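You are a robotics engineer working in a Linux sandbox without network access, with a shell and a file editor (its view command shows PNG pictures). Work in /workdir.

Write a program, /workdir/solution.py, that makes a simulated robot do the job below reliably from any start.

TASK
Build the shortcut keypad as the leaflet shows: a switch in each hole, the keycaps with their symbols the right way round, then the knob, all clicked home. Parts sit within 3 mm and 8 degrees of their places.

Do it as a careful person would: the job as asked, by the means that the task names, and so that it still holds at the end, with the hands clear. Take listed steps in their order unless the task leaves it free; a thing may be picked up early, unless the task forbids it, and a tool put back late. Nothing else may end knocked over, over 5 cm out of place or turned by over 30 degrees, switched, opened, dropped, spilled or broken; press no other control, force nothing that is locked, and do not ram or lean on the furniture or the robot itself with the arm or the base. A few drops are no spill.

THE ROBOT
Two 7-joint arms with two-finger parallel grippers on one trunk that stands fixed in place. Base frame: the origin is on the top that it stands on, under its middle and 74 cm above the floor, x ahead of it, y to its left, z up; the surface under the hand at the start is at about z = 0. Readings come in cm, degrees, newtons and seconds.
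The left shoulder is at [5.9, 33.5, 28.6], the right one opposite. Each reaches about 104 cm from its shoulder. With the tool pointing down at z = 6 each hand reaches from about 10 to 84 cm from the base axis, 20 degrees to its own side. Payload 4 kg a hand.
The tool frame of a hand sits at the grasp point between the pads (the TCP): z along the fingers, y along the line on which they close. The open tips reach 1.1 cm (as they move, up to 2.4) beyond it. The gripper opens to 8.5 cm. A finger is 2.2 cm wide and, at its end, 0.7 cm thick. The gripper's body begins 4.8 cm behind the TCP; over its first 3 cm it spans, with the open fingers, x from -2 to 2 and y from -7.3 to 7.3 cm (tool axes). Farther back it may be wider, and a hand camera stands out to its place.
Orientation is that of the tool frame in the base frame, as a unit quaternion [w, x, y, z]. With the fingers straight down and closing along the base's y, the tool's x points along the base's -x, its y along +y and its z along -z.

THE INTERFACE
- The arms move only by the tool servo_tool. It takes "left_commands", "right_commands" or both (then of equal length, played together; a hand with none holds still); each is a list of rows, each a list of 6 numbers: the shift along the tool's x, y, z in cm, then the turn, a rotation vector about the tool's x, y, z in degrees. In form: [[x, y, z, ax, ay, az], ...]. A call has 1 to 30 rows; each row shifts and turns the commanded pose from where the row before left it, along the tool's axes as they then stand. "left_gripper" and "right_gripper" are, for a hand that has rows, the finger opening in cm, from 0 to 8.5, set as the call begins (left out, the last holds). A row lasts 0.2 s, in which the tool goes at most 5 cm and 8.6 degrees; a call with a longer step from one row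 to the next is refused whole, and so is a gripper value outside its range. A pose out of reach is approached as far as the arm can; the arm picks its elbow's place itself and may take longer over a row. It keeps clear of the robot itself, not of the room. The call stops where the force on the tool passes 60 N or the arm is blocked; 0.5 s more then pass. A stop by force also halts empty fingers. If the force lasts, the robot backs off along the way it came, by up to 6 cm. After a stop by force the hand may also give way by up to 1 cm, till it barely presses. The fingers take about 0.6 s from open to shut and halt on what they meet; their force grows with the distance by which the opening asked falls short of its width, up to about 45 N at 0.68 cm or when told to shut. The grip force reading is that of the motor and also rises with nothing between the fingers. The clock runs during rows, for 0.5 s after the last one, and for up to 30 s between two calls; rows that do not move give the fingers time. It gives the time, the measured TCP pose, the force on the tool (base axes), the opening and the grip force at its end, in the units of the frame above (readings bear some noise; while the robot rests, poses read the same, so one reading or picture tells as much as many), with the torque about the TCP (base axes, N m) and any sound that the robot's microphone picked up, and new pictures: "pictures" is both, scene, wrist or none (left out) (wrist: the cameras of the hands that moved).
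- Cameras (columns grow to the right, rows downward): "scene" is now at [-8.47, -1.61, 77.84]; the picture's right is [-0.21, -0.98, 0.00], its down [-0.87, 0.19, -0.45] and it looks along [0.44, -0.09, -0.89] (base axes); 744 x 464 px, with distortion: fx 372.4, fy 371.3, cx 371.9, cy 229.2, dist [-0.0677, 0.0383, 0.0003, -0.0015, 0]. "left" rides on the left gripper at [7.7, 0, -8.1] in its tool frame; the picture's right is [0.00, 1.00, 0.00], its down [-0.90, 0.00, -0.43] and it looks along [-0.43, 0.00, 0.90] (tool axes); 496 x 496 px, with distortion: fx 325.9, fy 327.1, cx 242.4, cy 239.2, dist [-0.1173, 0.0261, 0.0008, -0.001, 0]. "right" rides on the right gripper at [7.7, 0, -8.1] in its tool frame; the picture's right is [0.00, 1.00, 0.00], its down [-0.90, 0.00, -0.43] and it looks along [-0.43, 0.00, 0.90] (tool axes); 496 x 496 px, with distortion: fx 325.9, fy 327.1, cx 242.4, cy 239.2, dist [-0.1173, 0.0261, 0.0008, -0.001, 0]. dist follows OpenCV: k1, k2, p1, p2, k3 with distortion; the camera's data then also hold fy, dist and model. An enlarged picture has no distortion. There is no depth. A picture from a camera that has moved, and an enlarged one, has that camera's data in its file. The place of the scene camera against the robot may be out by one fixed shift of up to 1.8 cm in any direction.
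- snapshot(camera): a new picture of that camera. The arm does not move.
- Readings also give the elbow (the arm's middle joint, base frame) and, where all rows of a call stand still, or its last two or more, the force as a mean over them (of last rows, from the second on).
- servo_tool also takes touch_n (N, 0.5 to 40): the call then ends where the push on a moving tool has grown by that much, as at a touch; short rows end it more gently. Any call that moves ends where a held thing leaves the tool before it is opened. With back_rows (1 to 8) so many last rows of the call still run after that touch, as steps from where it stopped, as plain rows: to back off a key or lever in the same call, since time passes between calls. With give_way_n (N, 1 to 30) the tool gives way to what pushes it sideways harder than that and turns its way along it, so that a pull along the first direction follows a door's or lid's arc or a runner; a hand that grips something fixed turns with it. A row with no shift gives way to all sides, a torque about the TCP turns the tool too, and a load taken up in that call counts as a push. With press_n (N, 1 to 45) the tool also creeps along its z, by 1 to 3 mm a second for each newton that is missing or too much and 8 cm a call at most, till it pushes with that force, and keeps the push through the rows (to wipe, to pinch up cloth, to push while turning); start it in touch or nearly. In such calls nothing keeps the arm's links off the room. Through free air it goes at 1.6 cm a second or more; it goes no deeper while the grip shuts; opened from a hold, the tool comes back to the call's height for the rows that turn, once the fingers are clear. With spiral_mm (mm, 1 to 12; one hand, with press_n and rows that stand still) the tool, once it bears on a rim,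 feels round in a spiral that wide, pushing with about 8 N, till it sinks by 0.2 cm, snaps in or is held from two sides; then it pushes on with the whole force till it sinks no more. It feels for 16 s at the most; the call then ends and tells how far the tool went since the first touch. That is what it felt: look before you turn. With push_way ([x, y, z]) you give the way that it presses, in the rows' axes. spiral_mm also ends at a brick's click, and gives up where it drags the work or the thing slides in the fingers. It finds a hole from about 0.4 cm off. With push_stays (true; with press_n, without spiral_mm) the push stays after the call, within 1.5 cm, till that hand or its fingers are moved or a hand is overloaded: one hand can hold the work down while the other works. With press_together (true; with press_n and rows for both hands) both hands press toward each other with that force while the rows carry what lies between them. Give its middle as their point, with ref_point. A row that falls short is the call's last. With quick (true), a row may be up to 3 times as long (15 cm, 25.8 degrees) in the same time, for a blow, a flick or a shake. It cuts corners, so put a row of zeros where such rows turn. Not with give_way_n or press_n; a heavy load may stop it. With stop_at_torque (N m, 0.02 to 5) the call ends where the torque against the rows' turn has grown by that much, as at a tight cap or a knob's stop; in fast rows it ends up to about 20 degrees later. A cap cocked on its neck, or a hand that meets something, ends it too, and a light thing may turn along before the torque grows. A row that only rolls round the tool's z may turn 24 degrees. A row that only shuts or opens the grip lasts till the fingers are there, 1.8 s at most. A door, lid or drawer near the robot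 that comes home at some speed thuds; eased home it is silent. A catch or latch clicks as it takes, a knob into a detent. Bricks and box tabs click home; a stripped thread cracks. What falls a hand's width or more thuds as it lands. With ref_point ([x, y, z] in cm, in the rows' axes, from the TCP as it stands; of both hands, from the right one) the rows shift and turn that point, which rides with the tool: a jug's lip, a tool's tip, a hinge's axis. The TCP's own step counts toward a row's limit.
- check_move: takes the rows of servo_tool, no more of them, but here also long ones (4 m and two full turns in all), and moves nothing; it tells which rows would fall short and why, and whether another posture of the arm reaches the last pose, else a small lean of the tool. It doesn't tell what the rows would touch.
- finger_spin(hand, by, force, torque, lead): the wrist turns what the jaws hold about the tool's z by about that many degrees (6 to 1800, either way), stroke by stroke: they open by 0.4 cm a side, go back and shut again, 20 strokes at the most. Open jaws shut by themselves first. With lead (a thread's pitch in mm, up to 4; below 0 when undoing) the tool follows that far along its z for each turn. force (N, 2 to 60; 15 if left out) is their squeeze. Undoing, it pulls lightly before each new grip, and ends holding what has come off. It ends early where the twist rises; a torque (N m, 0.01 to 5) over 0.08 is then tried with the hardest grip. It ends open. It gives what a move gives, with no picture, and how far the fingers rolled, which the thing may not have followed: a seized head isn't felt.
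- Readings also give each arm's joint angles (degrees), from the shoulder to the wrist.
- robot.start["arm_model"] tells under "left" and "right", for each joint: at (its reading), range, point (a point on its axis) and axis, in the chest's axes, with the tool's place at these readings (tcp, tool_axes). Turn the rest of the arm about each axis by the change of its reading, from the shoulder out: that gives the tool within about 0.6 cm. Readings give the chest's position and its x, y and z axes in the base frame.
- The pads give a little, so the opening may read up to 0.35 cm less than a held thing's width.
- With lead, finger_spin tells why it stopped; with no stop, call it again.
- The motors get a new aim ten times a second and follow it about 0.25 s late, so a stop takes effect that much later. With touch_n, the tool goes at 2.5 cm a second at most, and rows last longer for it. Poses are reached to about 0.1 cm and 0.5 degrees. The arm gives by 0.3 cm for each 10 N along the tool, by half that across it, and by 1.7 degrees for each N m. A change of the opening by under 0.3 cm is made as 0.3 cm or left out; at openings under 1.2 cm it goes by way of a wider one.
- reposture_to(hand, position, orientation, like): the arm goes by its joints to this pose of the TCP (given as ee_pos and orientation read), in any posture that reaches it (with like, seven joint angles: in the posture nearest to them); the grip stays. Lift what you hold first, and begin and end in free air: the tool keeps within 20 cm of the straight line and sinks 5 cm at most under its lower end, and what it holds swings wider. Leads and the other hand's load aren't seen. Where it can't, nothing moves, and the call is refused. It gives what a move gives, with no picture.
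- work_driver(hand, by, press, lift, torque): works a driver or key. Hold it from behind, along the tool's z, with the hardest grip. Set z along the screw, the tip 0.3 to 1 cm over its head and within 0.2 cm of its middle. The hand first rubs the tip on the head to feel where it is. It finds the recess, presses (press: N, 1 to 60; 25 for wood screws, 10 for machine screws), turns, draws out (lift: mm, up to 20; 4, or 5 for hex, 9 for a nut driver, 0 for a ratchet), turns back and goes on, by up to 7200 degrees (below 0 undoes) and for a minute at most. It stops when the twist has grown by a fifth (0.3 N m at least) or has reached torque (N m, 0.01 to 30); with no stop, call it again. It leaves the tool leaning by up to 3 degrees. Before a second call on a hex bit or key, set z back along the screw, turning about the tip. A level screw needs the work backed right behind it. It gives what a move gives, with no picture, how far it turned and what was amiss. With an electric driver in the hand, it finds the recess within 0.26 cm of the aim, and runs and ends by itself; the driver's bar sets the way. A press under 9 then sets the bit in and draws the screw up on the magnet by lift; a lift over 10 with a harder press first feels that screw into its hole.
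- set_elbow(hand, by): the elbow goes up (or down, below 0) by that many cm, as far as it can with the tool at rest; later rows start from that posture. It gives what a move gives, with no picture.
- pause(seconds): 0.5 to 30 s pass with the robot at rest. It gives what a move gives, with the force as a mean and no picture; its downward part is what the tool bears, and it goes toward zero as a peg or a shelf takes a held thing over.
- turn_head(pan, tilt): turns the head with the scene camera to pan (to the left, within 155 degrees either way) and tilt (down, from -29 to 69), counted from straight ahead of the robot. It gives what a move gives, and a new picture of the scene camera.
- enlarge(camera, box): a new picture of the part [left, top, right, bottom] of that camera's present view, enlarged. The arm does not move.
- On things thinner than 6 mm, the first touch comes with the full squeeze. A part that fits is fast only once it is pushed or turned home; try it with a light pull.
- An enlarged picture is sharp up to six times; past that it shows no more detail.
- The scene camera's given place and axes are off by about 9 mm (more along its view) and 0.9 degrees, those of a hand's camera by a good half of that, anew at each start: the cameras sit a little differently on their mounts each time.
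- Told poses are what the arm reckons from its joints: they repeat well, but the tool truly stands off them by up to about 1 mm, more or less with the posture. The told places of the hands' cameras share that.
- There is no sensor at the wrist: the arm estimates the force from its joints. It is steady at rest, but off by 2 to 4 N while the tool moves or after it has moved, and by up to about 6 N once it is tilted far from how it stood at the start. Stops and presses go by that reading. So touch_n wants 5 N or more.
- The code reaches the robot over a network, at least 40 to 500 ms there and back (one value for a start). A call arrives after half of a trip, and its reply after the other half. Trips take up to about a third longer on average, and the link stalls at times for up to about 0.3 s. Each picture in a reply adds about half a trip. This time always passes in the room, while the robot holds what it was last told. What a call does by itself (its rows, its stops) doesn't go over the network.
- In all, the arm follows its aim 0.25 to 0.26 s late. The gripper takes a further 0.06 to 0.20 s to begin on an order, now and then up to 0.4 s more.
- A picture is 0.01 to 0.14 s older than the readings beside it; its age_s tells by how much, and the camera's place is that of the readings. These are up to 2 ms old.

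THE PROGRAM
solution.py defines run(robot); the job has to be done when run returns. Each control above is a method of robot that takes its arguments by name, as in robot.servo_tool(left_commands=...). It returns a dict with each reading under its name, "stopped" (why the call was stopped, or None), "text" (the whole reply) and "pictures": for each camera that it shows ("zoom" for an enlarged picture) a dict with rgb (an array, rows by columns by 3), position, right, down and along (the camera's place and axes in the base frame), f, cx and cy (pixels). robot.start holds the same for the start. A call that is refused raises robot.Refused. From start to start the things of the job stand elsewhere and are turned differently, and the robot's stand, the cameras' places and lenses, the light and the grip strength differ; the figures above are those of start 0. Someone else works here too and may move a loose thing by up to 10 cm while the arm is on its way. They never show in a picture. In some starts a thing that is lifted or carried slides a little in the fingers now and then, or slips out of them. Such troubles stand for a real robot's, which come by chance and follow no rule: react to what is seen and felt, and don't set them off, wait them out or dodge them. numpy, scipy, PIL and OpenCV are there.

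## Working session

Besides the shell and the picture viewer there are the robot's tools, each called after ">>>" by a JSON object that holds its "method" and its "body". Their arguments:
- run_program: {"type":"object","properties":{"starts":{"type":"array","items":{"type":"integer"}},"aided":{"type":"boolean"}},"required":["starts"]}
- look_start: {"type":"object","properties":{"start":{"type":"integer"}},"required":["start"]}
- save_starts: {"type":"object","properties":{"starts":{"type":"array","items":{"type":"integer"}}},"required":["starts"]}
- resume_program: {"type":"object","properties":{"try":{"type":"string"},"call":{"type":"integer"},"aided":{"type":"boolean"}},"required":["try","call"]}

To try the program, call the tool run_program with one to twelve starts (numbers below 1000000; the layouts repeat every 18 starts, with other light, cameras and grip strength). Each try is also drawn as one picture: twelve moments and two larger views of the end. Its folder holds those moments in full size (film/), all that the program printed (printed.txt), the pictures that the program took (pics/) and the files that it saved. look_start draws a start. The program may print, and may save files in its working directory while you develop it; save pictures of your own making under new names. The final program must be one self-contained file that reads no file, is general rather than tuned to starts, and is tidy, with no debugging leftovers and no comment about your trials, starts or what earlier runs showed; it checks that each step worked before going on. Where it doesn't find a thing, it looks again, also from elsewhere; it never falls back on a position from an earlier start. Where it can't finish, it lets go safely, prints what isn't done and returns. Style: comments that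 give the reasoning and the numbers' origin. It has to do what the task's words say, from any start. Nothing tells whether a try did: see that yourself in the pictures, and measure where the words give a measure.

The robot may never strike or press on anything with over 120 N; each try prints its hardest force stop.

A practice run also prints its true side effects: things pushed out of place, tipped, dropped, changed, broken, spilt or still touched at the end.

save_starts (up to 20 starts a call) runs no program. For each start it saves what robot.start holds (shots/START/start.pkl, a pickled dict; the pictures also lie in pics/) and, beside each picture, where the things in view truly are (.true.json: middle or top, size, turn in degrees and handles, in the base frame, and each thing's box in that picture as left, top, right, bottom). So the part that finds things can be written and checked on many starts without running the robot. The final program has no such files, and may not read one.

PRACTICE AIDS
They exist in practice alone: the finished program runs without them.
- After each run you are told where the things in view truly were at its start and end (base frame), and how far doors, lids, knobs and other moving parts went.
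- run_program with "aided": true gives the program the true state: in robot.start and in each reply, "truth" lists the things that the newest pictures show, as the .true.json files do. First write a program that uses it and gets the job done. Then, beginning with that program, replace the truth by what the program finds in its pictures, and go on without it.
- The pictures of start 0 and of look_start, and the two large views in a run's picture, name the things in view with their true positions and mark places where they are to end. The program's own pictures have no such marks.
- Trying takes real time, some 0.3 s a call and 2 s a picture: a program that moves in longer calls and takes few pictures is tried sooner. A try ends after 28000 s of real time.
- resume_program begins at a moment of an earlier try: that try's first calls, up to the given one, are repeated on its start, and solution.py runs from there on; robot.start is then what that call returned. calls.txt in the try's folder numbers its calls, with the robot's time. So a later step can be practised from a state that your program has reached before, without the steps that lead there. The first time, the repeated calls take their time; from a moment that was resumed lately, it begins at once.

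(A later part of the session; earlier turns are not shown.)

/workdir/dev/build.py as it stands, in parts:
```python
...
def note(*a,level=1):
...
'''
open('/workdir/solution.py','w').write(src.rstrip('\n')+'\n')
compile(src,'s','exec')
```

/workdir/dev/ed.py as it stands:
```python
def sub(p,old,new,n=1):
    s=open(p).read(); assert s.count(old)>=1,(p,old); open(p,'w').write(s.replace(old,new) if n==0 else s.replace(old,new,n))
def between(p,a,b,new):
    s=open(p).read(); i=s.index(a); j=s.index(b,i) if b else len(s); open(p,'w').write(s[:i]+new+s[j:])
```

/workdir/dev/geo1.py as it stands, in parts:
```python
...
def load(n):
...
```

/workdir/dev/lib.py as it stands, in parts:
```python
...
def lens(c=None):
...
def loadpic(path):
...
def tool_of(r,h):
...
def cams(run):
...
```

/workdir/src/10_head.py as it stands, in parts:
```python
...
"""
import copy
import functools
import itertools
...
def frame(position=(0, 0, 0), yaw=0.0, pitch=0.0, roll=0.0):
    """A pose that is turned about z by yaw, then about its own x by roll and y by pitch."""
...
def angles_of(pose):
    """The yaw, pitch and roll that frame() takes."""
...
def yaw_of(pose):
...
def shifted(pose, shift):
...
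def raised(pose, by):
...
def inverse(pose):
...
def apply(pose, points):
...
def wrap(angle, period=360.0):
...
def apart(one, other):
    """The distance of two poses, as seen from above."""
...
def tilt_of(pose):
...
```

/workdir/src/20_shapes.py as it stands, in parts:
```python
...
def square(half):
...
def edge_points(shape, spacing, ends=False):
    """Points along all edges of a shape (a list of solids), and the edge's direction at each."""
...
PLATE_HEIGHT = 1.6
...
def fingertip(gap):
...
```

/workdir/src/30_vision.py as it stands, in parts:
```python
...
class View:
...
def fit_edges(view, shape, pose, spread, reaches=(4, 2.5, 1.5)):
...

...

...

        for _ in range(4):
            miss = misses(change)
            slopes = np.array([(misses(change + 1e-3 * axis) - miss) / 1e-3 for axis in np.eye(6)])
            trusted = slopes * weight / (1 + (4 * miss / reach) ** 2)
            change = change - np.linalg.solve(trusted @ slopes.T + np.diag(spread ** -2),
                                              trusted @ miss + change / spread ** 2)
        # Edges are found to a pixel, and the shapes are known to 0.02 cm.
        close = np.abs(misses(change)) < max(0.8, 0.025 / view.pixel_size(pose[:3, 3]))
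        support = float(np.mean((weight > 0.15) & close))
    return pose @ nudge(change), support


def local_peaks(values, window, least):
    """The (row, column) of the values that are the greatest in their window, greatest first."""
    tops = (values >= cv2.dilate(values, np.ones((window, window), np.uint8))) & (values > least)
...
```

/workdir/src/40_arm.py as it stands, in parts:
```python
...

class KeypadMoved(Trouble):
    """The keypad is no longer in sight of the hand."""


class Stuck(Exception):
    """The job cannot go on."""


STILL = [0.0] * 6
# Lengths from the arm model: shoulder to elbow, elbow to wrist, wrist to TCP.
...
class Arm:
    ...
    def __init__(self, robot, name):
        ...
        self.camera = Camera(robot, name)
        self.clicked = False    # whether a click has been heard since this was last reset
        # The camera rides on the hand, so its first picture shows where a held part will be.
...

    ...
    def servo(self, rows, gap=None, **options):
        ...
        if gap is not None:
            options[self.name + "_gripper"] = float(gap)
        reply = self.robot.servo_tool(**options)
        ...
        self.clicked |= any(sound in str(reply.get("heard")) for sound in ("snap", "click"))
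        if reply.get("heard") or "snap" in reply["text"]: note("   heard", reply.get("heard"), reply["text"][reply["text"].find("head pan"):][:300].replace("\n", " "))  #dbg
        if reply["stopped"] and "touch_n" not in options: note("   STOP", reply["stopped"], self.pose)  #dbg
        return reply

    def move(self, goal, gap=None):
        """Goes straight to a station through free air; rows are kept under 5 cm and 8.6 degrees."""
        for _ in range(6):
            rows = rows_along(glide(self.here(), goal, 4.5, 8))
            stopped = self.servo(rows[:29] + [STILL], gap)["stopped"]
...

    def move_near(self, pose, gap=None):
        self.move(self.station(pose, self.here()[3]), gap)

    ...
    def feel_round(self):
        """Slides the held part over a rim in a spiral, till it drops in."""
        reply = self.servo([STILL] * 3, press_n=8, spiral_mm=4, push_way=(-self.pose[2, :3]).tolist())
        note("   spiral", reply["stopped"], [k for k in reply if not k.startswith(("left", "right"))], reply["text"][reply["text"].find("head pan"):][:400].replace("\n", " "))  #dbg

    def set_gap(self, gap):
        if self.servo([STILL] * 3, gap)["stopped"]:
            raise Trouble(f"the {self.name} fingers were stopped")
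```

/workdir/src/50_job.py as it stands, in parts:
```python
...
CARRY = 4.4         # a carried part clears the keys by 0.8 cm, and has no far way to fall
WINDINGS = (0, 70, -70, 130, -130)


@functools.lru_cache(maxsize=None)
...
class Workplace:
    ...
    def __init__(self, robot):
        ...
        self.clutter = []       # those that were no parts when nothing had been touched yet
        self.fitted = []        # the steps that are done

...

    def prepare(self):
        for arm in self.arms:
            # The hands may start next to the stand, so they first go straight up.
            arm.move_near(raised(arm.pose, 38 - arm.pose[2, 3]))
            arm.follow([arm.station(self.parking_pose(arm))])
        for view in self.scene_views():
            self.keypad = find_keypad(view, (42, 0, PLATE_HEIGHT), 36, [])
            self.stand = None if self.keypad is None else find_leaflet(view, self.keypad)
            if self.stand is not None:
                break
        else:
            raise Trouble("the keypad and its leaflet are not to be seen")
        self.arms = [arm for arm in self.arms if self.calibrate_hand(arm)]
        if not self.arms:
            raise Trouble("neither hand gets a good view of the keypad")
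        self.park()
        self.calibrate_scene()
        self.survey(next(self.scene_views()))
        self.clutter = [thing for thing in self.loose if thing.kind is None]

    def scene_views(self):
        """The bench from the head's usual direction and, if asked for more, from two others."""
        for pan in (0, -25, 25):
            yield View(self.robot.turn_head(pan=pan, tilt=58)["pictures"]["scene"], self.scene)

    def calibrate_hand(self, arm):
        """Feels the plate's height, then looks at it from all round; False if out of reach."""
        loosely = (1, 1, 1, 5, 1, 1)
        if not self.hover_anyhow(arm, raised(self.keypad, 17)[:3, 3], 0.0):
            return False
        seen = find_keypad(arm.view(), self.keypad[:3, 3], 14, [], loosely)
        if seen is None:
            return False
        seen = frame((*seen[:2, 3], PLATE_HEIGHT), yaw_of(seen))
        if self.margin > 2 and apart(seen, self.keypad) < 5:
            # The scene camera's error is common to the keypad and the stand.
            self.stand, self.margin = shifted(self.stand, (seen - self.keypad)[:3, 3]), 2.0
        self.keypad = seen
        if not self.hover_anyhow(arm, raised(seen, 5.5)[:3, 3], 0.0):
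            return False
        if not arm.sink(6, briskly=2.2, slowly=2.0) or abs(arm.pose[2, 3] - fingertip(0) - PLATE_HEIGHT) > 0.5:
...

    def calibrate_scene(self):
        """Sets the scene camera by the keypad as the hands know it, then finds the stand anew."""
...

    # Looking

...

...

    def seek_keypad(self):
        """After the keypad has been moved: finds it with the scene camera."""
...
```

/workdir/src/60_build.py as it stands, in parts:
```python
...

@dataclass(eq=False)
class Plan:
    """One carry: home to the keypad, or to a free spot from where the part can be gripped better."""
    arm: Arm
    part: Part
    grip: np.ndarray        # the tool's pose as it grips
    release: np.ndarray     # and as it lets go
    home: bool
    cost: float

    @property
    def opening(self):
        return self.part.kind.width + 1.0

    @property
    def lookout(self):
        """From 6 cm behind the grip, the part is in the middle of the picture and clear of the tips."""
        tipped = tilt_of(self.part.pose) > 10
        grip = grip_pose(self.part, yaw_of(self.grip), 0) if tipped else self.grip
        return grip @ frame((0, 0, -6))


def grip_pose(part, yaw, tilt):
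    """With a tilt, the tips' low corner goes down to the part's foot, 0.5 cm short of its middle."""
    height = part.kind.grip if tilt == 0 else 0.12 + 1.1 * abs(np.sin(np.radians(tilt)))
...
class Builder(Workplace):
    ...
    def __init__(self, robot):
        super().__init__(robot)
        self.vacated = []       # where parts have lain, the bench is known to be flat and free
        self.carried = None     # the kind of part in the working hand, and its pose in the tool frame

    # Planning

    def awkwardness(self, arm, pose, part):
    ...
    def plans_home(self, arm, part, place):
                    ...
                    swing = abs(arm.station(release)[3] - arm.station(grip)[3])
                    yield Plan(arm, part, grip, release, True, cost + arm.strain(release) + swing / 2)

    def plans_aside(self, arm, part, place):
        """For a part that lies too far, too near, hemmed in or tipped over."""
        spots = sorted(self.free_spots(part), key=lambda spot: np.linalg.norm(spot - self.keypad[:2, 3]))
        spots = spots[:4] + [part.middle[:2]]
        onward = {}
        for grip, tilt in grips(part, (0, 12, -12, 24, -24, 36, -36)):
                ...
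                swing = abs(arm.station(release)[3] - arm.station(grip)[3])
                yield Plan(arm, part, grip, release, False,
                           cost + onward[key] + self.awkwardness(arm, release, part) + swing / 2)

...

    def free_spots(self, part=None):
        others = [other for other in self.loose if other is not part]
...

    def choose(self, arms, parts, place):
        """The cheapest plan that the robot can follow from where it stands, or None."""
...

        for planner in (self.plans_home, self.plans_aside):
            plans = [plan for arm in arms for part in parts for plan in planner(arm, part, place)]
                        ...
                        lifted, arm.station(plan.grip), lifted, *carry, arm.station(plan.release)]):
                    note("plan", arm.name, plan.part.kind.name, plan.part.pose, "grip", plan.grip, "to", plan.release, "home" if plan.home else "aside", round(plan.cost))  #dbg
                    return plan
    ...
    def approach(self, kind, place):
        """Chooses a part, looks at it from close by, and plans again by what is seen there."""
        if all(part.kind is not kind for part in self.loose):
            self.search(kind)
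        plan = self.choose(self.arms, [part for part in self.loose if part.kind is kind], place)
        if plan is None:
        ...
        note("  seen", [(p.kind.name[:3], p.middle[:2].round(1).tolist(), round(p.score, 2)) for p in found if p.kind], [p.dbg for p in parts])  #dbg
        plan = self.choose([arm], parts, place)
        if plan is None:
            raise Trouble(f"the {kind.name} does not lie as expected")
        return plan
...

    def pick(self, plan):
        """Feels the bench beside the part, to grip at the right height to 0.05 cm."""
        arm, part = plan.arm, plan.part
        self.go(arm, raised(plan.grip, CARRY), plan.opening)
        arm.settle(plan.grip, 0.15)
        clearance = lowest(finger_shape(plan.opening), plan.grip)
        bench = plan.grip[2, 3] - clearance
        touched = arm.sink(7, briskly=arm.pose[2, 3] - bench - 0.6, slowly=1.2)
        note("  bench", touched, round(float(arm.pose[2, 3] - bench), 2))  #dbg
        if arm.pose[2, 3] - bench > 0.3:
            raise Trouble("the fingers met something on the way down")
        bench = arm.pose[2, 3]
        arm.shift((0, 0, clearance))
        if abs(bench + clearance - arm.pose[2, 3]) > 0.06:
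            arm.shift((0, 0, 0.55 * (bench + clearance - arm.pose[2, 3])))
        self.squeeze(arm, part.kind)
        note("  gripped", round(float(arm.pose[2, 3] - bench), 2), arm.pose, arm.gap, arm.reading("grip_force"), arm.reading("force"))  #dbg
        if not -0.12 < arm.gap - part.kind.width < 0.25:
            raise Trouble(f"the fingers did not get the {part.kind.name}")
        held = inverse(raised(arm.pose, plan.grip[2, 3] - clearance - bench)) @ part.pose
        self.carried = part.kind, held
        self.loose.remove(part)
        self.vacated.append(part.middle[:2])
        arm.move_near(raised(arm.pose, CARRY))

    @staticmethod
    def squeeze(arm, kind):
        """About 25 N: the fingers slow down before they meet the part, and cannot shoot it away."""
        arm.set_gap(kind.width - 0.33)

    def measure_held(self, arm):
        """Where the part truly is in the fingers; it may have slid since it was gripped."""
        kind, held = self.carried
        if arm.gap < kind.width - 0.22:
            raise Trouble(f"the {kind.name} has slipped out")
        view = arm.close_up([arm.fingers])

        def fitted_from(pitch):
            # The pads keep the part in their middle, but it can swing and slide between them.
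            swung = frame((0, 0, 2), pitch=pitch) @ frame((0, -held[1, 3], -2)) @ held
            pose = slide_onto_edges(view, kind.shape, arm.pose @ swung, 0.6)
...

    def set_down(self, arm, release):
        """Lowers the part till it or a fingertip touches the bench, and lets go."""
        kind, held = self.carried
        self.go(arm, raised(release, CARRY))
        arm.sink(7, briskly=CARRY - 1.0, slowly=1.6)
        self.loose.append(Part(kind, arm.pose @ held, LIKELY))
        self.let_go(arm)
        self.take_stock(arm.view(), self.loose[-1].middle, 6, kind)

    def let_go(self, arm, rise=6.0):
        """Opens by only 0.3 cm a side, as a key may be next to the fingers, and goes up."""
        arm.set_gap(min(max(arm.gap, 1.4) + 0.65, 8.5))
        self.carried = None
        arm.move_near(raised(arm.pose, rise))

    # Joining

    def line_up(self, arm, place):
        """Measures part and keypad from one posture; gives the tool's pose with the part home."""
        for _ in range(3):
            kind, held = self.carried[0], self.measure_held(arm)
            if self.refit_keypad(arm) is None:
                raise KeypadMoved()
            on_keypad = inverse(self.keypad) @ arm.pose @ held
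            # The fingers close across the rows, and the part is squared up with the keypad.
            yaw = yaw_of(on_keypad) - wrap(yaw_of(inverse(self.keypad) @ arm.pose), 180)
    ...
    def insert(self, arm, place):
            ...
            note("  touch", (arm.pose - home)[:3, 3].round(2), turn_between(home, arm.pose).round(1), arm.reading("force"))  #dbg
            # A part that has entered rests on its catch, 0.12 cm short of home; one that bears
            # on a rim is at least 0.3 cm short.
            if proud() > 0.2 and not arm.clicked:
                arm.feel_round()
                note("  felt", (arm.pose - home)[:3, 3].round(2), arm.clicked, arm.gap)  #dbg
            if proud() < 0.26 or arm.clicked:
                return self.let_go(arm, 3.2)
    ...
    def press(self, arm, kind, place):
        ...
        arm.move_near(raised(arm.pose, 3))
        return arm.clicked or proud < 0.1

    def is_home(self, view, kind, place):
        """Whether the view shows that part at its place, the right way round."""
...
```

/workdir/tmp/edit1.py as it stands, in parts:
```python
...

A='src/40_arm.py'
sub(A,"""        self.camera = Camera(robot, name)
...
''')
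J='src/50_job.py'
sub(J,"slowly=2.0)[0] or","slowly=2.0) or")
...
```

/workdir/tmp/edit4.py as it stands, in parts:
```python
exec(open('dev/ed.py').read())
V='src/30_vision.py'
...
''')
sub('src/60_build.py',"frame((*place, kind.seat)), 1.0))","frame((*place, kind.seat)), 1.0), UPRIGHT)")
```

```bash
cd /workdir && cat > tmp/edit5.py <<'EOF'
exec(open('dev/ed.py').read())
A='src/40_arm.py'
between(A,"class KeypadMoved","STILL =",'''class Stuck(Exception):
    """The job cannot go on."""


''')
sub(A,'''        self.clicked = False ''','''        self.asked = self.gap   # the opening that the fingers were last told
        self.clicked = False ''')
sub(A,'''    @property
    def fingers(self):''','''    @property
    def holding(self):
        return self.gap > self.asked + 0.15

    @property
    def fingers(self):''')
sub(A,'''            options[self.name + "_gripper"] = float(gap)''','''            self.asked = options[self.name + "_gripper"] = float(gap)''')
sub(A,'''        return reply

    def move(''','''        if "left the tool" in str(reply["stopped"]):
            raise Trouble(f"the part has slipped out of the {self.name} hand")
        return reply

    def move(''')
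between(A,"        for _ in range(6):\n            rows = rows_along","    def move_near",'''        for _ in range(4):
            rows = rows_along(glide(self.here(), goal, 4.5, 8))
            stopped = self.servo(rows[:29] + [STILL], gap)["stopped"]
            if stopped:
                raise Trouble(f"the {self.name} arm was stopped: {stopped}")
            miss = self.here() - goal
            if np.linalg.norm(miss[:3]) < 0.4 and np.abs(miss[3:]).max() < 2:
                return
            if len(rows) < 30: note("   move missed by", miss.round(2), self.reading("force"))  #dbg
            if np.linalg.norm(self.reading("force")) > 15:
                break
        raise Trouble(f"the {self.name} arm does not reach its goal")

''')
sub(A,'''        reply = self.servo([STILL] * 3, press_n=8, spiral_mm=4, push_way=(-self.pose[2, :3]).tolist())
        note("   spiral", reply["stopped"], [k for k in reply if not k.startswith(("left", "right"))], reply["text"][reply["text"].find("head pan"):][:400].replace("\\n", " "))  #dbg
''','''        self.servo([STILL] * 3, press_n=8, spiral_mm=4, push_way=(-self.pose[2, :3]).tolist())
''')
sub(A,'''        if reply.get("heard") or "snap" in reply["text"]: note("   heard", reply.get("heard"), reply["text"][reply["text"].find("head pan"):][:300].replace("\\n", " "))  #dbg''','''        if reply.get("heard"): note("   heard", reply.get("heard"))  #dbg''')
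sub(A,'''            raise Trouble(f"the {self.name} fingers were stopped")
''','''            raise Trouble(f"the {self.name} fingers were stopped")

    def squeeze(self, width):
        """Grips with about 20 N. Told to go only a little past the part's width, the fingers slow
        down before they meet it and cannot shoot it away."""
        self.set_gap(width - 0.33)
''')

J='src/50_job.py'
sub(J,"""        self.fitted = []        # the steps""","""        self.spots = []         # points of the bench that are known to be flat
        self.fitted = []        # the steps""")
between(J,"    def prepare(self):","    def calibrate_hand(",'''    def prepare(self):
        for arm in self.arms:
            # The hands may start next to the stand, so they first go straight up.
            arm.move_near(raised(arm.pose, 38 - arm.pose[2, 3]))
            arm.follow([arm.station(self.parking_pose(arm))])
        if not any(self.get_bearings() for _ in range(4)):
            raise Stuck("the cameras get no good view of the keypad")
        self.survey(next(self.scene_views()))
        self.clutter = [thing for thing in self.loose if thing.kind is None]
        # The kit is laid out on one mat, so what lies between its parts is that mat.
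        kit = [part.middle[:2] for part in self.loose if part.kind]
        hull = cv2.convexHull(np.float32([*kit, *apply(self.keypad, np.c_[square(8), np.zeros(4)])[:, :2]]))
        self.spots = [spot for spot in plane_grid(frame(self.keypad[:3, 3]), 30, 30, 3)[..., :2].reshape(-1, 2)
                      if cv2.pointPolygonTest(hull, spot.tolist(), False) > 0]

    def get_bearings(self):
        """Calibrates all three cameras on the keypad; False if that was moved meanwhile, or if
        the views were poor."""
        self.park()
        for view in self.scene_views():
            first = self.keypad = find_keypad(view, (42, 0, PLATE_HEIGHT), 36, [])
            self.stand, self.margin = None if first is None else find_leaflet(view, first), 5.0
            if self.stand is not None:
                break
        else:
            raise Stuck("the keypad and its leaflet are not to be seen")
        head = dict(zip(("pan", "tilt"), self.head))

        def unmoved():
            self.park()
            view = View(self.robot.turn_head(**head)["pictures"]["scene"], self.scene)
            again = find_keypad(view, first[:3, 3], 3, [])
            note("unmoved?", first, again)  #dbg
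            same = (again is not None and apart(again, first) < 0.5
                    and abs(wrap(yaw_of(again) - yaw_of(first), 180)) < 2)
            return view if same else None

        if not any(self.glimpse(arm) for arm in self.arms) or not unmoved():
            return False
        # The scene camera's error is common to the keypad and the stand.
        self.stand, self.margin = shifted(self.stand, (self.keypad - first)[:3, 3]), 2.0
        able = [arm for arm in self.arms if self.glimpse(arm) and self.calibrate_hand(arm)]
        view = unmoved()
        if able and view:
            self.arms = able
            self.calibrate_scene(view, first)
        return bool(able and view)

    def scene_views(self):
        """The bench from the head's usual direction and, if asked for more, from two others."""
        for pan in (0, -25, 25):
            self.head = pan, 58
            yield View(self.robot.turn_head(pan=pan, tilt=58)["pictures"]["scene"], self.scene)

    def glimpse(self, arm):
        """Finds the keypad with a hand's camera that need not be calibrated yet."""
        if not self.hover_anyhow(arm, raised(self.keypad, 17)[:3, 3], 0.0):
            return False
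        seen = find_keypad(arm.view(), self.keypad[:3, 3], 14, [], LOOSELY)
        if seen is not None:
            self.keypad = frame((*seen[:2, 3], PLATE_HEIGHT), yaw_of(seen))
        return seen is not None

''')
between(J,'        loosely = (1, 1, 1, 5, 1, 1)','        if not self.hover_anyhow(arm, raised(seen, 5.5)','        seen = self.keypad\n')
sub(J,"[], loosely)","[], LOOSELY)")
sub(J,"WINDINGS = (0, 70, -70, 130, -130)\n","WINDINGS = (0, 70, -70, 130, -130)\nLOOSELY = (1, 1, 1, 5, 1, 1)    # the doubt about a pose seen by a camera that is not calibrated\n")
between(J,"    def calibrate_scene(","    # Looking",'''    def calibrate_scene(self, view, rough):
        """Sets the scene camera by the keypad as the hands know it, then finds the stand anew."""
        close = self.scene.close_up(view, rough[:3, 3], 9)
        pose = fit_keypad(close, rough, [], (1, 1, 2, 3, 1, 1), (12, 6, 3, 1.5))[0]
        calibrate(self.scene, [(close, pose)], self.keypad, (0.02, 0.02, 0.1))
        stand = find_leaflet(View(view.picture, self.scene), self.keypad)
        if stand is not None:
            self.stand, self.margin = stand, 1.2

''')
between(J,"    def seek_keypad(",None,'''    def keypad_views(self):
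        """Views of the keypad, each with its arm: from where the hand is, then from all round."""
        arm = self.working
        if arm is not None and apart(arm.pose, self.keypad) < 9:
            view = self.refit_keypad(arm)
            if view is not None:
                yield arm, view
        for turn in (90, 270, 0, 180):
            lookout = self.keypad @ tool_pose((0, 0, 0), turn) @ frame((-3.5, 0, -12))
            arms = sorted(self.arms, key=lambda arm: arm is not self.working)
            arm = next((arm for arm in arms if self.travel(arm, lookout, 3.0)), None)
            view = arm and self.refit_keypad(arm)
            if view is not None:
                yield arm, view
            elif arm is not None:
                self.seek_keypad()

    def seek_keypad(self):
        """After the keypad has been moved: finds it with the scene camera."""
        self.park()
        for view in self.scene_views():
            view.blockers = [(STAND, self.stand)]
            pose = find_keypad(view, self.keypad[:3, 3], 20, self.fitted, yaw=yaw_of(self.keypad))
            if pose is not None:
                self.keypad = pose
                return
        raise Trouble("the keypad is not to be seen")

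    def search(self, kind):
        """Looks for a kind of part: with the head from three sides, then with a hand from above."""
        def found():
            return any(part.kind is kind for part in self.loose)

        self.park()
        for view in self.scene_views():
            self.survey(view, kind)
            if found():
                return True
        places = plane_grid(frame((*self.keypad[:2, 3], 18)), 36, 36, 18).reshape(-1, 3)
        for place in sorted(places, key=lambda place: np.linalg.norm(place - self.keypad[:3, 3])):
            arms = sorted(self.arms, key=lambda arm: np.linalg.norm(place - arm.shoulder))
            with contextlib.suppress(Trouble):
                arm = next((arm for arm in arms if self.hover(arm, place, 0, 6.0)), None)
                if arm is not None:
                    self.take_stock(arm.view(), apply(arm.pose, (6, 0, 0)), 14, kind)
            if found():
                return True
        return False


''')
sub('src/10_head.py',"import copy\n","import contextlib\nimport copy\n")

B='src/60_build.py'
between(B,"@dataclass(eq=False)\nclass Plan:","def grip_pose(",'''@dataclass(eq=False)
class Plan:
    """One carry: home to the keypad, or to a free spot from where the part can be gripped better."""
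    arm: Arm
    part: Part
    grip: np.ndarray        # the tool's pose as it grips
    release: np.ndarray     # and as it lets go
    cost: float
    home: bool = False
    pinch: float = 0.0      # the width of a part that is taken as it lies, not by its flat sides

    @property
    def opening(self):
        return round(self.pinch + 0.6, 1) if self.pinch else self.part.kind.width + 1.0

    @property
    def lookout(self):
        """From 6 cm behind the grip, the part is in the middle of the picture and clear of the tips."""
        tipped = tilt_of(self.part.pose) > 10
        grip = grip_pose(self.part, yaw_of(self.grip), 0) if tipped else self.grip
        return raised(self.grip, 6) if self.pinch else grip @ frame((0, 0, -6))


''')
between(B,"        self.vacated = []","    # Planning",'''        self.carried = None     # the kind of part in the working hand, and its pose in the tool frame
        self.astray = False     # whether a part has left the bench and may be on the keypad

''')
sub(B,"yield Plan(arm, part, grip, release, True, cost + arm.strain(release) + swing / 2)","yield Plan(arm, part, grip, release, cost + arm.strain(release) + swing / 2, home=True)")
sub(B,'''        spots = sorted(self.free_spots(part), key=lambda spot: np.linalg.norm(spot - self.keypad[:2, 3]))
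        spots = spots[:4] + [part.middle[:2]]
''','''        spots = self.free_spots(part) + [part.middle[:2]]
''')
sub(B,'''                yield Plan(arm, part, grip, release, False,
''','''                yield Plan(arm, part, grip, release,
''')
between(B,"    def free_spots(","    def choose(",'''    def plans_to_pinch(self, arm, part, _):
        """For a part that lies on or against something: fingers down, as deep as there is room."""
        outline = apply(part.pose, edge_points(part.kind.shape, 0.3, ends=True)[0])
        around = [(keypad_shape(self.fitted), self.keypad)] + [
            (other.kind.shape, other.pose) for other in self.loose
            if other.kind and 1 < apart(other.pose, part.pose) < 8]
        heights = np.arange(max(part.middle[2] - 0.6, 0.15), outline[:, 2].max() - 0.4, 0.15)
        spots = self.free_spots(part)[:3]
        for yaw, aside in itertools.product(range(0, 180, 15), (0, -0.6, 0.6)):
            across = apply(inverse(frame(part.middle, yaw)), outline)[:, 1]
            width = across.max() - across.min()
            tips = frame((*part.middle[:2], fingertip(0)), yaw) @ tool_pose(
                (aside, (across.max() + across.min()) / 2, 0), 0)
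            points = np.vstack([hand_points(round(width + change, 1)) for change in (0.6, -0.3)])
            points = apply(tips, points[points[:, 2] > -1.5])
            height = next((height for height in heights
                           if room_between(points + (0, 0, height), around) > 0.06), None)
            if height is None:
                continue
            # The narrowest way is the one with the pads flat on the part.
            poor = 300 * width + 400 * max(height - part.middle[2] + 0.3, 0) + 100 * abs(aside)
            for flip, spot, turn in itertools.product((0, 180), spots, (0, 90, -90)):
                grip = raised(tips, height) @ frame(yaw=flip)
                release = set_down_pose(part.kind, inverse(grip) @ part.pose, spot, yaw_of(grip) + turn, 0)
                if self.headroom(arm, [grip], 3.0) > 0:
                    cost = poor + arm.strain(grip) + self.awkwardness(arm, release, part) + abs(turn)
                    yield Plan(arm, part, grip, release, cost, pinch=width)

    def free_spots(self, part=None):
        """Up to six places near the keypad, and apart from each other, with room for the hand."""
        taken = [other.middle[:2] for other in self.loose if other is not part]
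        spots = []
        for spot in sorted(self.spots, key=lambda spot: np.linalg.norm(spot - self.keypad[:2, 3])):
            if (all(np.linalg.norm(spot - other) > 4.5 for other in taken + spots)
                    and room_between([(*spot, 0.5)], [(KEYPAD_BLOCK, self.keypad)]) > 4.5
                    and room_between([(*spot, 0.5)], [(STAND, self.stand)]) > 8):
                spots.append(spot)
        return spots[:6]

''')
sub(B,"def choose(self, arms, parts, place):","def choose(self, arms, parts, place, planners=None):")
sub(B,"for planner in (self.plans_home, self.plans_aside):","for planner in planners or (self.plans_home, self.plans_aside, self.plans_to_pinch):")
sub(B,'"home" if plan.home else "aside"','"home" if plan.home else "pinch %.2f" % plan.pinch if plan.pinch else "aside"')
sub(B,'''        if all(part.kind is not kind for part in self.loose):
            self.search(kind)
''','''        if all(part.kind is not kind for part in self.loose) and not self.search(kind):
            self.astray, self.clutter = True, []
            raise Trouble(f"the {kind.name} is not to be found")
''')
sub(B,'''        plan = self.choose([arm], parts, place)
        if plan is None:
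''','''        if not parts:
            self.clutter.append(expected)
        plan = self.choose([arm], parts, place)
        if plan is None:
''')
between(B,"    def pick(","    def measure_held(",'''    def pick(self, plan):
        arm, part = plan.arm, plan.part
        self.go(arm, raised(plan.grip, CARRY), plan.opening)
        arm.settle(plan.grip, 0.15)
        self.astray |= bool(plan.pinch)
        held = inverse(self.pinch(plan) if plan.pinch else self.grip(plan)) @ part.pose
        note("  gripped", arm.pose, arm.gap, arm.reading("grip_force"), arm.reading("force"))  #dbg
        if not arm.holding:
            raise Trouble(f"the fingers did not get the {part.kind.name}")
        self.carried, self.astray = (part.kind, held), True
        self.loose = [other for other in self.loose if other is not part]
        arm.move_near(raised(arm.pose, CARRY))

    @staticmethod
    def grip(plan):
        """Feels the bench beside the part, to grip at the right height to 0.05 cm. Gives the
        tool's pose with its height counted from there."""
        arm, kind = plan.arm, plan.part.kind
        clearance = lowest(finger_shape(plan.opening), plan.grip)
        expected = plan.grip[2, 3] - clearance
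        arm.sink(7, briskly=arm.pose[2, 3] - expected - 0.6, slowly=1.2)
        bench = arm.pose[2, 3]
        note("  bench", round(float(bench - expected), 2))  #dbg
        if bench - expected > 0.3:
            raise Trouble("the fingers met something on the way down")
        arm.shift((0, 0, clearance))
        if abs(bench + clearance - arm.pose[2, 3]) > 0.06:
            arm.shift((0, 0, 0.55 * (bench + clearance - arm.pose[2, 3])))
        arm.squeeze(kind.width)
        if arm.gap > kind.width + 0.25:
            raise Trouble(f"the {kind.name} is askew between the fingers")
        return raised(arm.pose, expected - bench)

    @staticmethod
    def pinch(plan):
        """The part may turn to a narrower side, so the fingers close by stages. Gives the tool's pose."""
        arm = plan.arm
        arm.sink(7, briskly=arm.pose[2, 3] - plan.grip[2, 3] - 2.0)
        arm.settle(plan.grip, 0.08)
        if arm.sink(6, slowly=arm.pose[2, 3] - plan.grip[2, 3]):
            arm.shift((0, 0, 0.1))
        for width in np.arange(plan.pinch, 1.0, -0.3):
            arm.squeeze(width)
            if arm.gap > arm.asked + 0.22:
                break
        return arm.pose

''')
sub(B,'''        if arm.gap < kind.width - 0.22:
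''','''        if not arm.holding:
''')
between(B,"    def set_down(","    def let_go(",'''    def set_down(self, arm, release):
        """Lowers the part till it or a fingertip touches the bench, and lets go."""
        kind, held = self.carried
        self.go(arm, raised(release, CARRY))
        arm.sink(7, briskly=CARRY - 1.0, slowly=1.6)
        left_there = arm.holding
        middle = apply(arm.pose @ held, (0, 0, kind.height / 2))
        self.let_go(arm)
        self.astray = not left_there
        # It may topple as the fingers open, so it is looked at from straight above.
        self.travel(arm, tool_pose((*middle[:2], 9), yaw_of(arm.pose)))
        self.take_stock(arm.view(), middle, 6, kind)

    def put_aside(self, arm):
        kind, held = self.carried
        arm.move_near(raised(arm.pose, max(CARRY + 2.6 - arm.pose[2, 3], 0)))
        spots = sorted(self.free_spots(), key=lambda spot: np.linalg.norm(spot - arm.pose[:2, 3]))
        for spot, turn in itertools.product(spots, (0, 90, -90, 180)):
            release = set_down_pose(kind, held, spot, yaw_of(arm.pose) + turn, angles_of(arm.pose)[1] - 180)
            if (self.awkwardness(arm, release, Part(kind, None, 0)) < np.inf
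                    and self.way_to(arm, raised(release, CARRY), 3.0, [arm.station(release)])):
                return self.set_down(arm, release)
        raise Stuck(f"there is no place to put the {kind.name} down")

''')
sub(B,"                raise KeypadMoved()","                raise Trouble(\"the keypad is not where it was\")")
sub(B,'''            # A part that has entered rests on its catch, 0.12 cm short of home; one that bears
            # on a rim is at least 0.3 cm short.
            if proud() > 0.2 and''','''            if proud() > ENTERED and''')
sub(B,"if proud() < 0.26 or","if proud() < ENTERED or")
sub(B,"return arm.clicked or proud < 0.1","return arm.clicked or proud < ENTERED")
sub(B,'''@dataclass(eq=False)
class Plan:''','''# A part that has entered rests on its catch, 0.15 cm short of home; one that bears on a rim
# is at least 0.35 cm short.
ENTERED = 0.26


@dataclass(eq=False)
class Plan:''')
between(B,"    def is_home(",None,'''    def sits(self, part, place):
        """Whether the part is upright at that place of the keypad, the right way round."""
        pose = inverse(self.keypad) @ part.pose
        return (np.linalg.norm(pose[:2, 3] - place) < 0.25 and pose[2, 3] < part.kind.seat + 0.45
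                and tilt_of(pose) < 8 and abs(wrap(yaw_of(pose), 360 / part.kind.symmetry)) < 8)

    def shows_in_place(self, view, kind, place):
        view = copy.copy(view)
        view.blockers = view.blockers + [(keypad_shape(self.fitted), self.keypad)]
        part = refine(view, Part(kind, self.keypad @ frame((*place, kind.seat + 0.1)), 1.0), UPRIGHT)
        note("  home?", kind.name, ((inverse(self.keypad) @ part.pose)[:3, 3] - (*place, kind.seat)).round(2), round(yaw_of(inverse(self.keypad) @ part.pose), 1), part.dbg)  #dbg
        return part.score > 0.78 and self.sits(part, place)

    def finish(self, kind, place):
        """Looks for the part on the keypad. At its place it is pressed home, which does the
        step; from anywhere else it is taken off."""
        pressed = False
        for arm, view in self.keypad_views():
            in_place = not pressed and self.shows_in_place(view, kind, place)
            stray = None if in_place else find_stray(view, kind, self.keypad, self.fitted)
            if in_place or (stray and not pressed and self.sits(stray, place)):
                if self.press(arm, kind, place):
                    return True
                pressed = True
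            elif stray:
                note("STRAY", stray.pose, round(stray.score, 2))  #dbg
                self.loose = [other for other in self.loose if np.linalg.norm(other.middle - stray.middle) > 1.5]
                plan = self.choose(self.arms, [stray], place, [self.plans_to_pinch])
                if plan is not None:
                    self.pick(plan)
                    self.set_down(plan.arm, plan.release)
                    return False
        self.astray = False
        return False

    def fit(self, kind, place):
        """One go at a step; gives whether it is done."""
        if not self.astray:
            plan = self.approach(kind, place)
            self.pick(plan)
            if plan.home:
                self.go(plan.arm, raised(plan.release, CARRY - PLATE_HEIGHT - kind.seat))
                self.insert(plan.arm, place)
            else:
                self.set_down(plan.arm, plan.release)
        return self.astray and self.finish(kind, place)

    def recover(self, kind):
        """Empties the working hand, and looks at what lies under it."""
        arm = self.working
        if arm is None:
            return
        if self.carried is not None and arm.holding:
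            return self.put_aside(arm)
        self.let_go(arm)
        self.take_stock(arm.view(), arm.pose[:3, 3], 12, kind)

    def do_step(self, kind, place):
        last = None
        for _ in range(12):
            try:
                if last is not None:
                    self.recover(kind)
                    last = None
                if self.fit(kind, place):
                    self.fitted.append((kind, place))
                    self.astray = False
                    return
            except Trouble as trouble:
                note("TROUBLE", repr(trouble))  #dbg
                last = trouble
        raise Stuck(f"the {kind.name} could not be fitted")

    def build(self):
        self.prepare()
        for kind, place in STEPS:
            note("=== step", len(self.fitted), kind.name)  #dbg
            self.do_step(kind, place)


''')
EOF
python tmp/edit5.py && python dev/build.py && cat > tmp/t.py <<'EOF'
exec(open('dev/lib.py').read())
# in-place check: present parts and absent ones
import collections
R=collections.defaultdict(list)
for run in ('runs/016_start5','runs/016_start6'):
    C=cams(run); st=int(run[-1]); s=pickle.load(open(f'shots/{st}/start.pkl','rb'))
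    pics=[f[:-5] for f in sorted(glob.glob(run+'/pics/*.json'),key=lambda f:int(os.path.basename(f).split('_')[0])) if 'true' not in f and '/000' not in f]
    Ks=[m for m in re.findall(r'keypad (?:fit|found) \((.*?)\|(.*?)\)[^\n]*\n[^\n]*home\?',open(run+'/log.txt').read())]
    z=[i for i,f in enumerate(pics) if 'zoom' in f and json.load(open(f+'.json'))['position'][2]<50]
    print(len(z),len(Ks))
    for n,(i,m) in enumerate(zip(z,Ks)):
        h=pics[i+2].split('_')[-1]; v=View(loadpic(pics[i+2]),C[h]); K=frame(np.array(m[0].split(),float),float(m[1].split()[0]))
        tool=v.told@inverse(View(s['pictures'][h],lens()).told)@tool_of(s,h); kind,place=STEPS[n]
        for j in (n,n+1):
            if j>18: continue
            kind,place=STEPS[j]
            v.blockers=[(finger_shape(STEPS[n][0].width+.65),tool),(keypad_shape(STEPS[:j]),K)]
            p=refine(v,Part(kind,K@frame((*place,kind.seat+.1)),1.),UPRIGHT)
            R[kind.name[-6:],j==n].append((round(p.score,2),round(p.dbg[1],2),max(p.dbg[2])))
for k,v in R.items(): print(k,sorted(v)[:3] if k[1] else sorted(v)[-3:])
EOF
python tmp/t.py
```

```text
19 19
19 19
('switch', True) [(0.87, 0.68, 0.93), (0.89, 0.72, 0.94), (0.89, 0.73, 0.93)]
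('switch', False) [(0.47, 0.27, 0.14), (0.49, 0.31, 0.16), (0.49, 0.32, 0.14)]
('keycap', False) [(0.53, 0.51, 0.08), (0.53, 0.6, -0.01), (0.54, 0.57, 0.06)]
('keycap', True) [(0.95, 0.89, 0.96), (0.95, 0.95, 0.91), (0.96, 0.9, 0.96)]
('knob', False) [(0.37, 0.0, 0.1), (0.37, 0.3, -0.18)]
('knob', True) [(0.83, 0.5, 0.98), (0.95, 0.87, 0.98)]
```

```bash
cd /workdir && sed -i 's/return part.score > 0.78 and self.sits/return part.score > 0.7 and self.sits/' src/60_build.py && python - <<'EOF'
exec(open('dev/ed.py').read())
sub('dev/build.py',"open('/workdir/solution.py','w')","""for mode in sys.argv[1:]:
    if mode!='final': src+=open(f'/workdir/dev/inject_{mode}.py').read()
open('/workdir/solution.py','w')""")
EOF
cat > dev/inject_drop.py <<'EOF'

# practice only: lets each part fall once on or near the keypad
_insert=Builder.insert; _done=set(); _rng=None
def _dropping(self,arm,place):
    global _rng
    if _rng is None: _rng=np.random.default_rng(int(abs(self.keypad[0,3])*1000))
    n=len(self.fitted)
    if n in _done or n in (0,1,3,5): return _insert(self,arm,place)
    _done.add(n)
    at=apply(self.keypad,(_rng.uniform(-7.5,7.5),_rng.uniform(-5,5),0)); goal=arm.pose.copy(); goal[:2,3]=at[:2]
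    if self.headroom(arm,[goal],3.0)<1: return _insert(self,arm,place)
    arm.move_near(goal); v=_rng.normal(0,1.0,2); asked=arm.asked
    note('INJECT drop',self.carried[0].name,apply(inverse(self.keypad),at).round(1),v.round(1))
    try: arm.servo([[*v.tolist(),0,0,0,0]]*2+[STILL],asked+1.0)
    except Trouble: pass
    arm.set_gap(asked)
    raise Trouble('injected')
Builder.insert=_dropping
EOF
python dev/build.py drop
```

```text
(no output)
```

>>> {"method": "run_program", "body": {"starts": [1,4,7,8], "aided": true}}

```text
start 1: the program ran to its end; ended at 1772 s after 1261 calls; force stops 0; side effects: none; picture: runs/017_start1/film.png
truly, at the start (base frame, cm): shortcut keypad middle [43.5, -5.2, 1.5], turned -3.0 degrees; key mechanism middle [43.6, 5.7, 0.8], turned 117.0 degrees; key mechanism middle [44.2, -23.0, 0.8], turned -117.0 degrees; key mechanism middle [38.3, -12.7, 0.8], turned -179.0 degrees; key mechanism middle [53.3, -12.6, 0.8], turned -47.0 degrees; key mechanism middle [17.1, -10.0, 0.8], turned 138.0 degrees; key mechanism middle [26.7, 0.4, 0.8], turned 43.0 degrees; key mechanism middle [15.5, 9.8, 0.8], turned -69.0 degrees; key mechanism middle [14.4, -15.2, 0.8], turned 44.0 degrees; key mechanism middle [38.3, 4.7, 0.8], turned 43.0 degrees; red keycap middle [67.0, -15.2, 0.6], turned -22.0 degrees; green keycap middle [76.7, -6.7, 0.6], turned 82.0 degrees; yellow keycap middle [67.7, 1.9, 0.6], turned -67.0 degrees; black keycap middle [53.8, -7.8, 0.6], turned 65.0 degrees; blue keycap middle [54.6, -2.9, 0.6], turned 77.0 degrees; white keycap middle [72.9, 12.8, 0.6], turned -94.0 degrees
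truly, at the end (base frame, cm): shortcut keypad middle [43.5, -5.2, 1.5], turned -3.0 degrees; key mechanism middle [41.2, -3.4, 1.9], turned 87.0 degrees; key mechanism middle [43.6, -3.5, 1.9], turned -93.0 degrees; key mechanism middle [38.8, -3.3, 1.9], turned 177.0 degrees; key mechanism middle [48.4, -3.7, 1.9], turned -3.0 degrees; key mechanism middle [45.8, -7.0, 1.9], turned 87.0 degrees; key mechanism middle [41.0, -6.8, 1.9], turned 87.0 degrees; key mechanism middle [38.6, -6.7, 1.9], turned -93.0 degrees; key mechanism middle [43.4, -6.9, 1.9], turned 87.0 degrees; key mechanism middle [46.0, -3.6, 1.9], turned 87.0 degrees; red keycap middle [38.8, -3.3, 2.9], turned -3.0 degrees; green keycap middle [42.6, -5.1, 2.5], turned 141.0 degrees; yellow keycap middle [67.7, 1.9, 0.6], turned -67.0 degrees; black keycap middle [55.9, -8.7, 0.6], turned 42.0 degrees; blue keycap middle [54.6, -2.7, 0.6], turned 77.0 degrees; white keycap middle [72.9, 12.8, 0.6], turned -94.0 degrees
the green keycap could not be fitted 10

start 4: the program ran to its end; ended at 1694 s after 1271 calls; force stops 0; side effects: none; picture: runs/017_start4/film.png
truly, at the start (base frame, cm): shortcut keypad middle [29.3, -8.8, 1.5], turned 25.0 degrees; key mechanism middle [13.9, -5.2, 0.8], turned 157.0 degrees; key mechanism middle [16.1, -9.5, 0.8], turned -69.0 degrees; key mechanism middle [39.2, 1.8, 0.8], turned -44.0 degrees; key mechanism middle [27.7, 3.2, 0.8], turned -152.0 degrees; key mechanism middle [15.1, -17.5, 0.8], turned 38.0 degrees; key mechanism middle [8.9, -4.1, 0.8], turned 117.0 degrees; key mechanism middle [6.3, -20.7, 0.8], turned 93.0 degrees; key mechanism middle [28.3, 8.1, 0.8], turned 33.0 degrees; key mechanism middle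 [34.6, -21.5, 0.8], turned -129.0 degrees; red keycap middle [61.5, -12.1, 0.6], turned 27.0 degrees; green keycap middle [54.3, -28.9, 0.6], turned 153.0 degrees; yellow keycap middle [40.9, -9.8, 0.6], turned 145.0 degrees; black keycap middle [46.5, -24.5, 0.6], turned -73.0 degrees; blue keycap middle [44.1, -3.6, 0.6], turned 13.0 degrees; white keycap middle [55.5, -2.2, 0.6], turned 134.0 degrees
truly, at the end (base frame, cm): shortcut keypad middle [29.4, -8.7, 1.5], turned 25.0 degrees; key mechanism middle [25.7, -12.3, 1.9], turned 115.0 degrees; key mechanism middle [26.5, -8.2, 1.9], turned -65.0 degrees; key mechanism middle [30.8, -6.2, 1.9], turned -65.0 degrees; key mechanism middle [24.3, -9.2, 1.9], turned -155.0 degrees; key mechanism middle [32.3, -9.2, 1.9], turned -155.0 degrees; key mechanism middle [28.6, -7.2, 1.9], turned 115.0 degrees; key mechanism middle [30.1, -10.3, 1.9], turned 115.0 degrees; key mechanism middle [27.9, -11.3, 1.9], turned 25.0 degrees; key mechanism middle [33.0, -5.1, 1.9], turned -155.0 degrees; red keycap middle [24.3, -9.2, 2.9], turned -155.0 degrees; green keycap middle [26.5, -8.2, 2.9], turned 25.0 degrees; yellow keycap middle [28.6, -7.2, 2.9], turned -155.0 degrees; black keycap middle [30.8, -6.2, 2.9], turned 25.0 degrees; blue keycap middle [33.0, -5.1, 2.9], turned 25.0 degrees; white keycap middle [25.7, -12.3, 2.9], turned -156.0 degrees
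the orange keycap could not be fitted 15

start 7: the program ran to its end; ended at 1157 s after 1707 calls; force stops 0; side effects: none; picture: runs/017_start7/film.png
truly, at the start (base frame, cm): shortcut keypad middle [34.2, -17.3, 1.5], turned -97.0 degrees; key mechanism middle [47.5, 1.4, 0.8], turned 100.0 degrees; key mechanism middle [22.4, -9.2, 0.8], turned 119.0 degrees; key mechanism middle [36.2, -5.5, 0.8], turned 172.0 degrees; key mechanism middle [27.3, -29.7, 0.8], turned -90.0 degrees; key mechanism middle [15.5, -8.4, 0.8], turned -90.0 degrees; key mechanism middle [22.2, -1.6, 0.8], turned 3.0 degrees; key mechanism middle [7.8, 8.3, 0.8], turned -26.0 degrees; key mechanism middle [34.1, -2.1, 0.8], turned 169.0 degrees; key mechanism middle [26.8, 6.0, 0.8], turned -42.0 degrees; red keycap middle [70.9, -10.7, 0.6], turned 169.0 degrees; green keycap middle [59.1, -24.6, 0.6], turned 179.0 degrees; yellow keycap middle [59.4, -0.4, 0.6], turned 114.0 degrees; black keycap middle [41.4, -4.2, 0.6], turned -40.0 degrees; blue keycap middle [41.9, -8.1, 0.6], turned 3.0 degrees; white keycap middle [61.9, -8.0, 0.6], turned -48.0 degrees
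truly, at the end (base frame, cm): shortcut keypad middle [34.2, -17.3, 1.5], turned -97.0 degrees; key mechanism middle [35.9, -17.5, 1.9], turned 83.0 degrees; key mechanism middle [35.6, -19.9, 1.9], turned 83.0 degrees; key mechanism middle [36.5, -12.7, 1.9], turned 173.0 degrees; key mechanism middle [32.5, -17.1, 1.9], turned -7.0 degrees; key mechanism middle [32.8, -14.7, 1.9], turned 173.0 degrees; key mechanism middle [12.0, -28.5, 0.7], turned -11.0 degrees; key mechanism middle [33.1, -12.3, 1.9], turned -7.0 degrees; key mechanism middle [36.2, -15.1, 1.9], turned 173.0 degrees; key mechanism middle [35.3, -22.3, 1.9], turned -97.0 degrees; red keycap middle [70.9, -10.7, 0.6], turned 169.0 degrees; green keycap middle [59.1, -24.6, 0.6], turned 179.0 degrees; yellow keycap middle [59.4, -0.4, 0.6], turned 114.0 degrees; black keycap middle [41.4, -4.2, 0.6], turned -40.0 degrees; blue keycap middle [41.9, -8.1, 0.6], turned 3.0 degrees; white keycap middle [61.9, -8.0, 0.6], turned -48.0 degrees
the switch could not be fitted 8

start 8: the program ran to its end; ended at 1801 s after 2083 calls; force stops 0; side effects: none; picture: runs/017_start8/film.png
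truly, at the start (base frame, cm): shortcut keypad middle [18.4, -5.8, 1.5], turned 73.0 degrees; key mechanism middle [13.9, 13.1, 0.8], turned 97.0 degrees; key mechanism middle [32.1, 7.1, 0.8], turned -85.0 degrees; key mechanism middle [23.5, 10.2, 0.8], turned -80.0 degrees; key mechanism middle [36.8, 21.5, 0.8], turned 104.0 degrees; key mechanism middle [21.9, 18.3, 0.8], turned 52.0 degrees; key mechanism middle [22.3, 23.0, 0.8], turned 108.0 degrees; key mechanism middle [40.7, 4.9, 0.8], turned 84.0 degrees; key mechanism middle [9.4, 6.6, 0.8], turned -95.0 degrees; key mechanism middle [32.6, 12.0, 0.8], turned -151.0 degrees; red keycap middle [28.3, -36.4, 0.6], turned -169.0 degrees; green keycap middle [11.9, -28.7, 0.6], turned -82.0 degrees; yellow keycap middle [37.0, -25.1, 0.6], turned -156.0 degrees; black keycap middle [31.4, -10.1, 0.6], turned -102.0 degrees; blue keycap middle [21.4, -22.4, 0.6], turned -133.0 degrees; white keycap middle [28.6, -42.3, 0.6], turned -73.0 degrees
truly, at the end (base frame, cm): shortcut keypad middle [17.6, -5.2, 1.5], turned 72.0 degrees; key mechanism middle [17.7, -10.3, 1.9], turned 72.0 degrees; key mechanism middle [15.2, -6.9, 1.9], turned -108.0 degrees; key mechanism middle [6.4, -1.2, 0.7], turned 69.0 degrees; key mechanism middle [14.4, -9.2, 1.9], turned 72.0 degrees; key mechanism middle [17.5, -0.1, 1.9], turned 72.0 degrees; key mechanism middle [18.4, -8.0, 1.9], turned 72.0 degrees; key mechanism middle [30.9, 2.2, 0.7], turned -19.0 degrees; key mechanism middle [16.7, -2.4, 1.9], turned -108.0 degrees; key mechanism middle [15.9, -4.6, 1.9], turned 162.0 degrees; red keycap middle [28.3, -36.4, 0.6], turned -169.0 degrees; green keycap middle [11.9, -28.7, 0.6], turned -82.0 degrees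; yellow keycap middle [37.0, -25.1, 0.6], turned -156.0 degrees; black keycap middle [31.4, -10.1, 0.6], turned -102.0 degrees; blue keycap middle [21.4, -22.4, 0.6], turned -133.0 degrees; white keycap middle [28.6, -42.3, 0.6], turned -73.0 degrees
the switch could not be fitted 7
```

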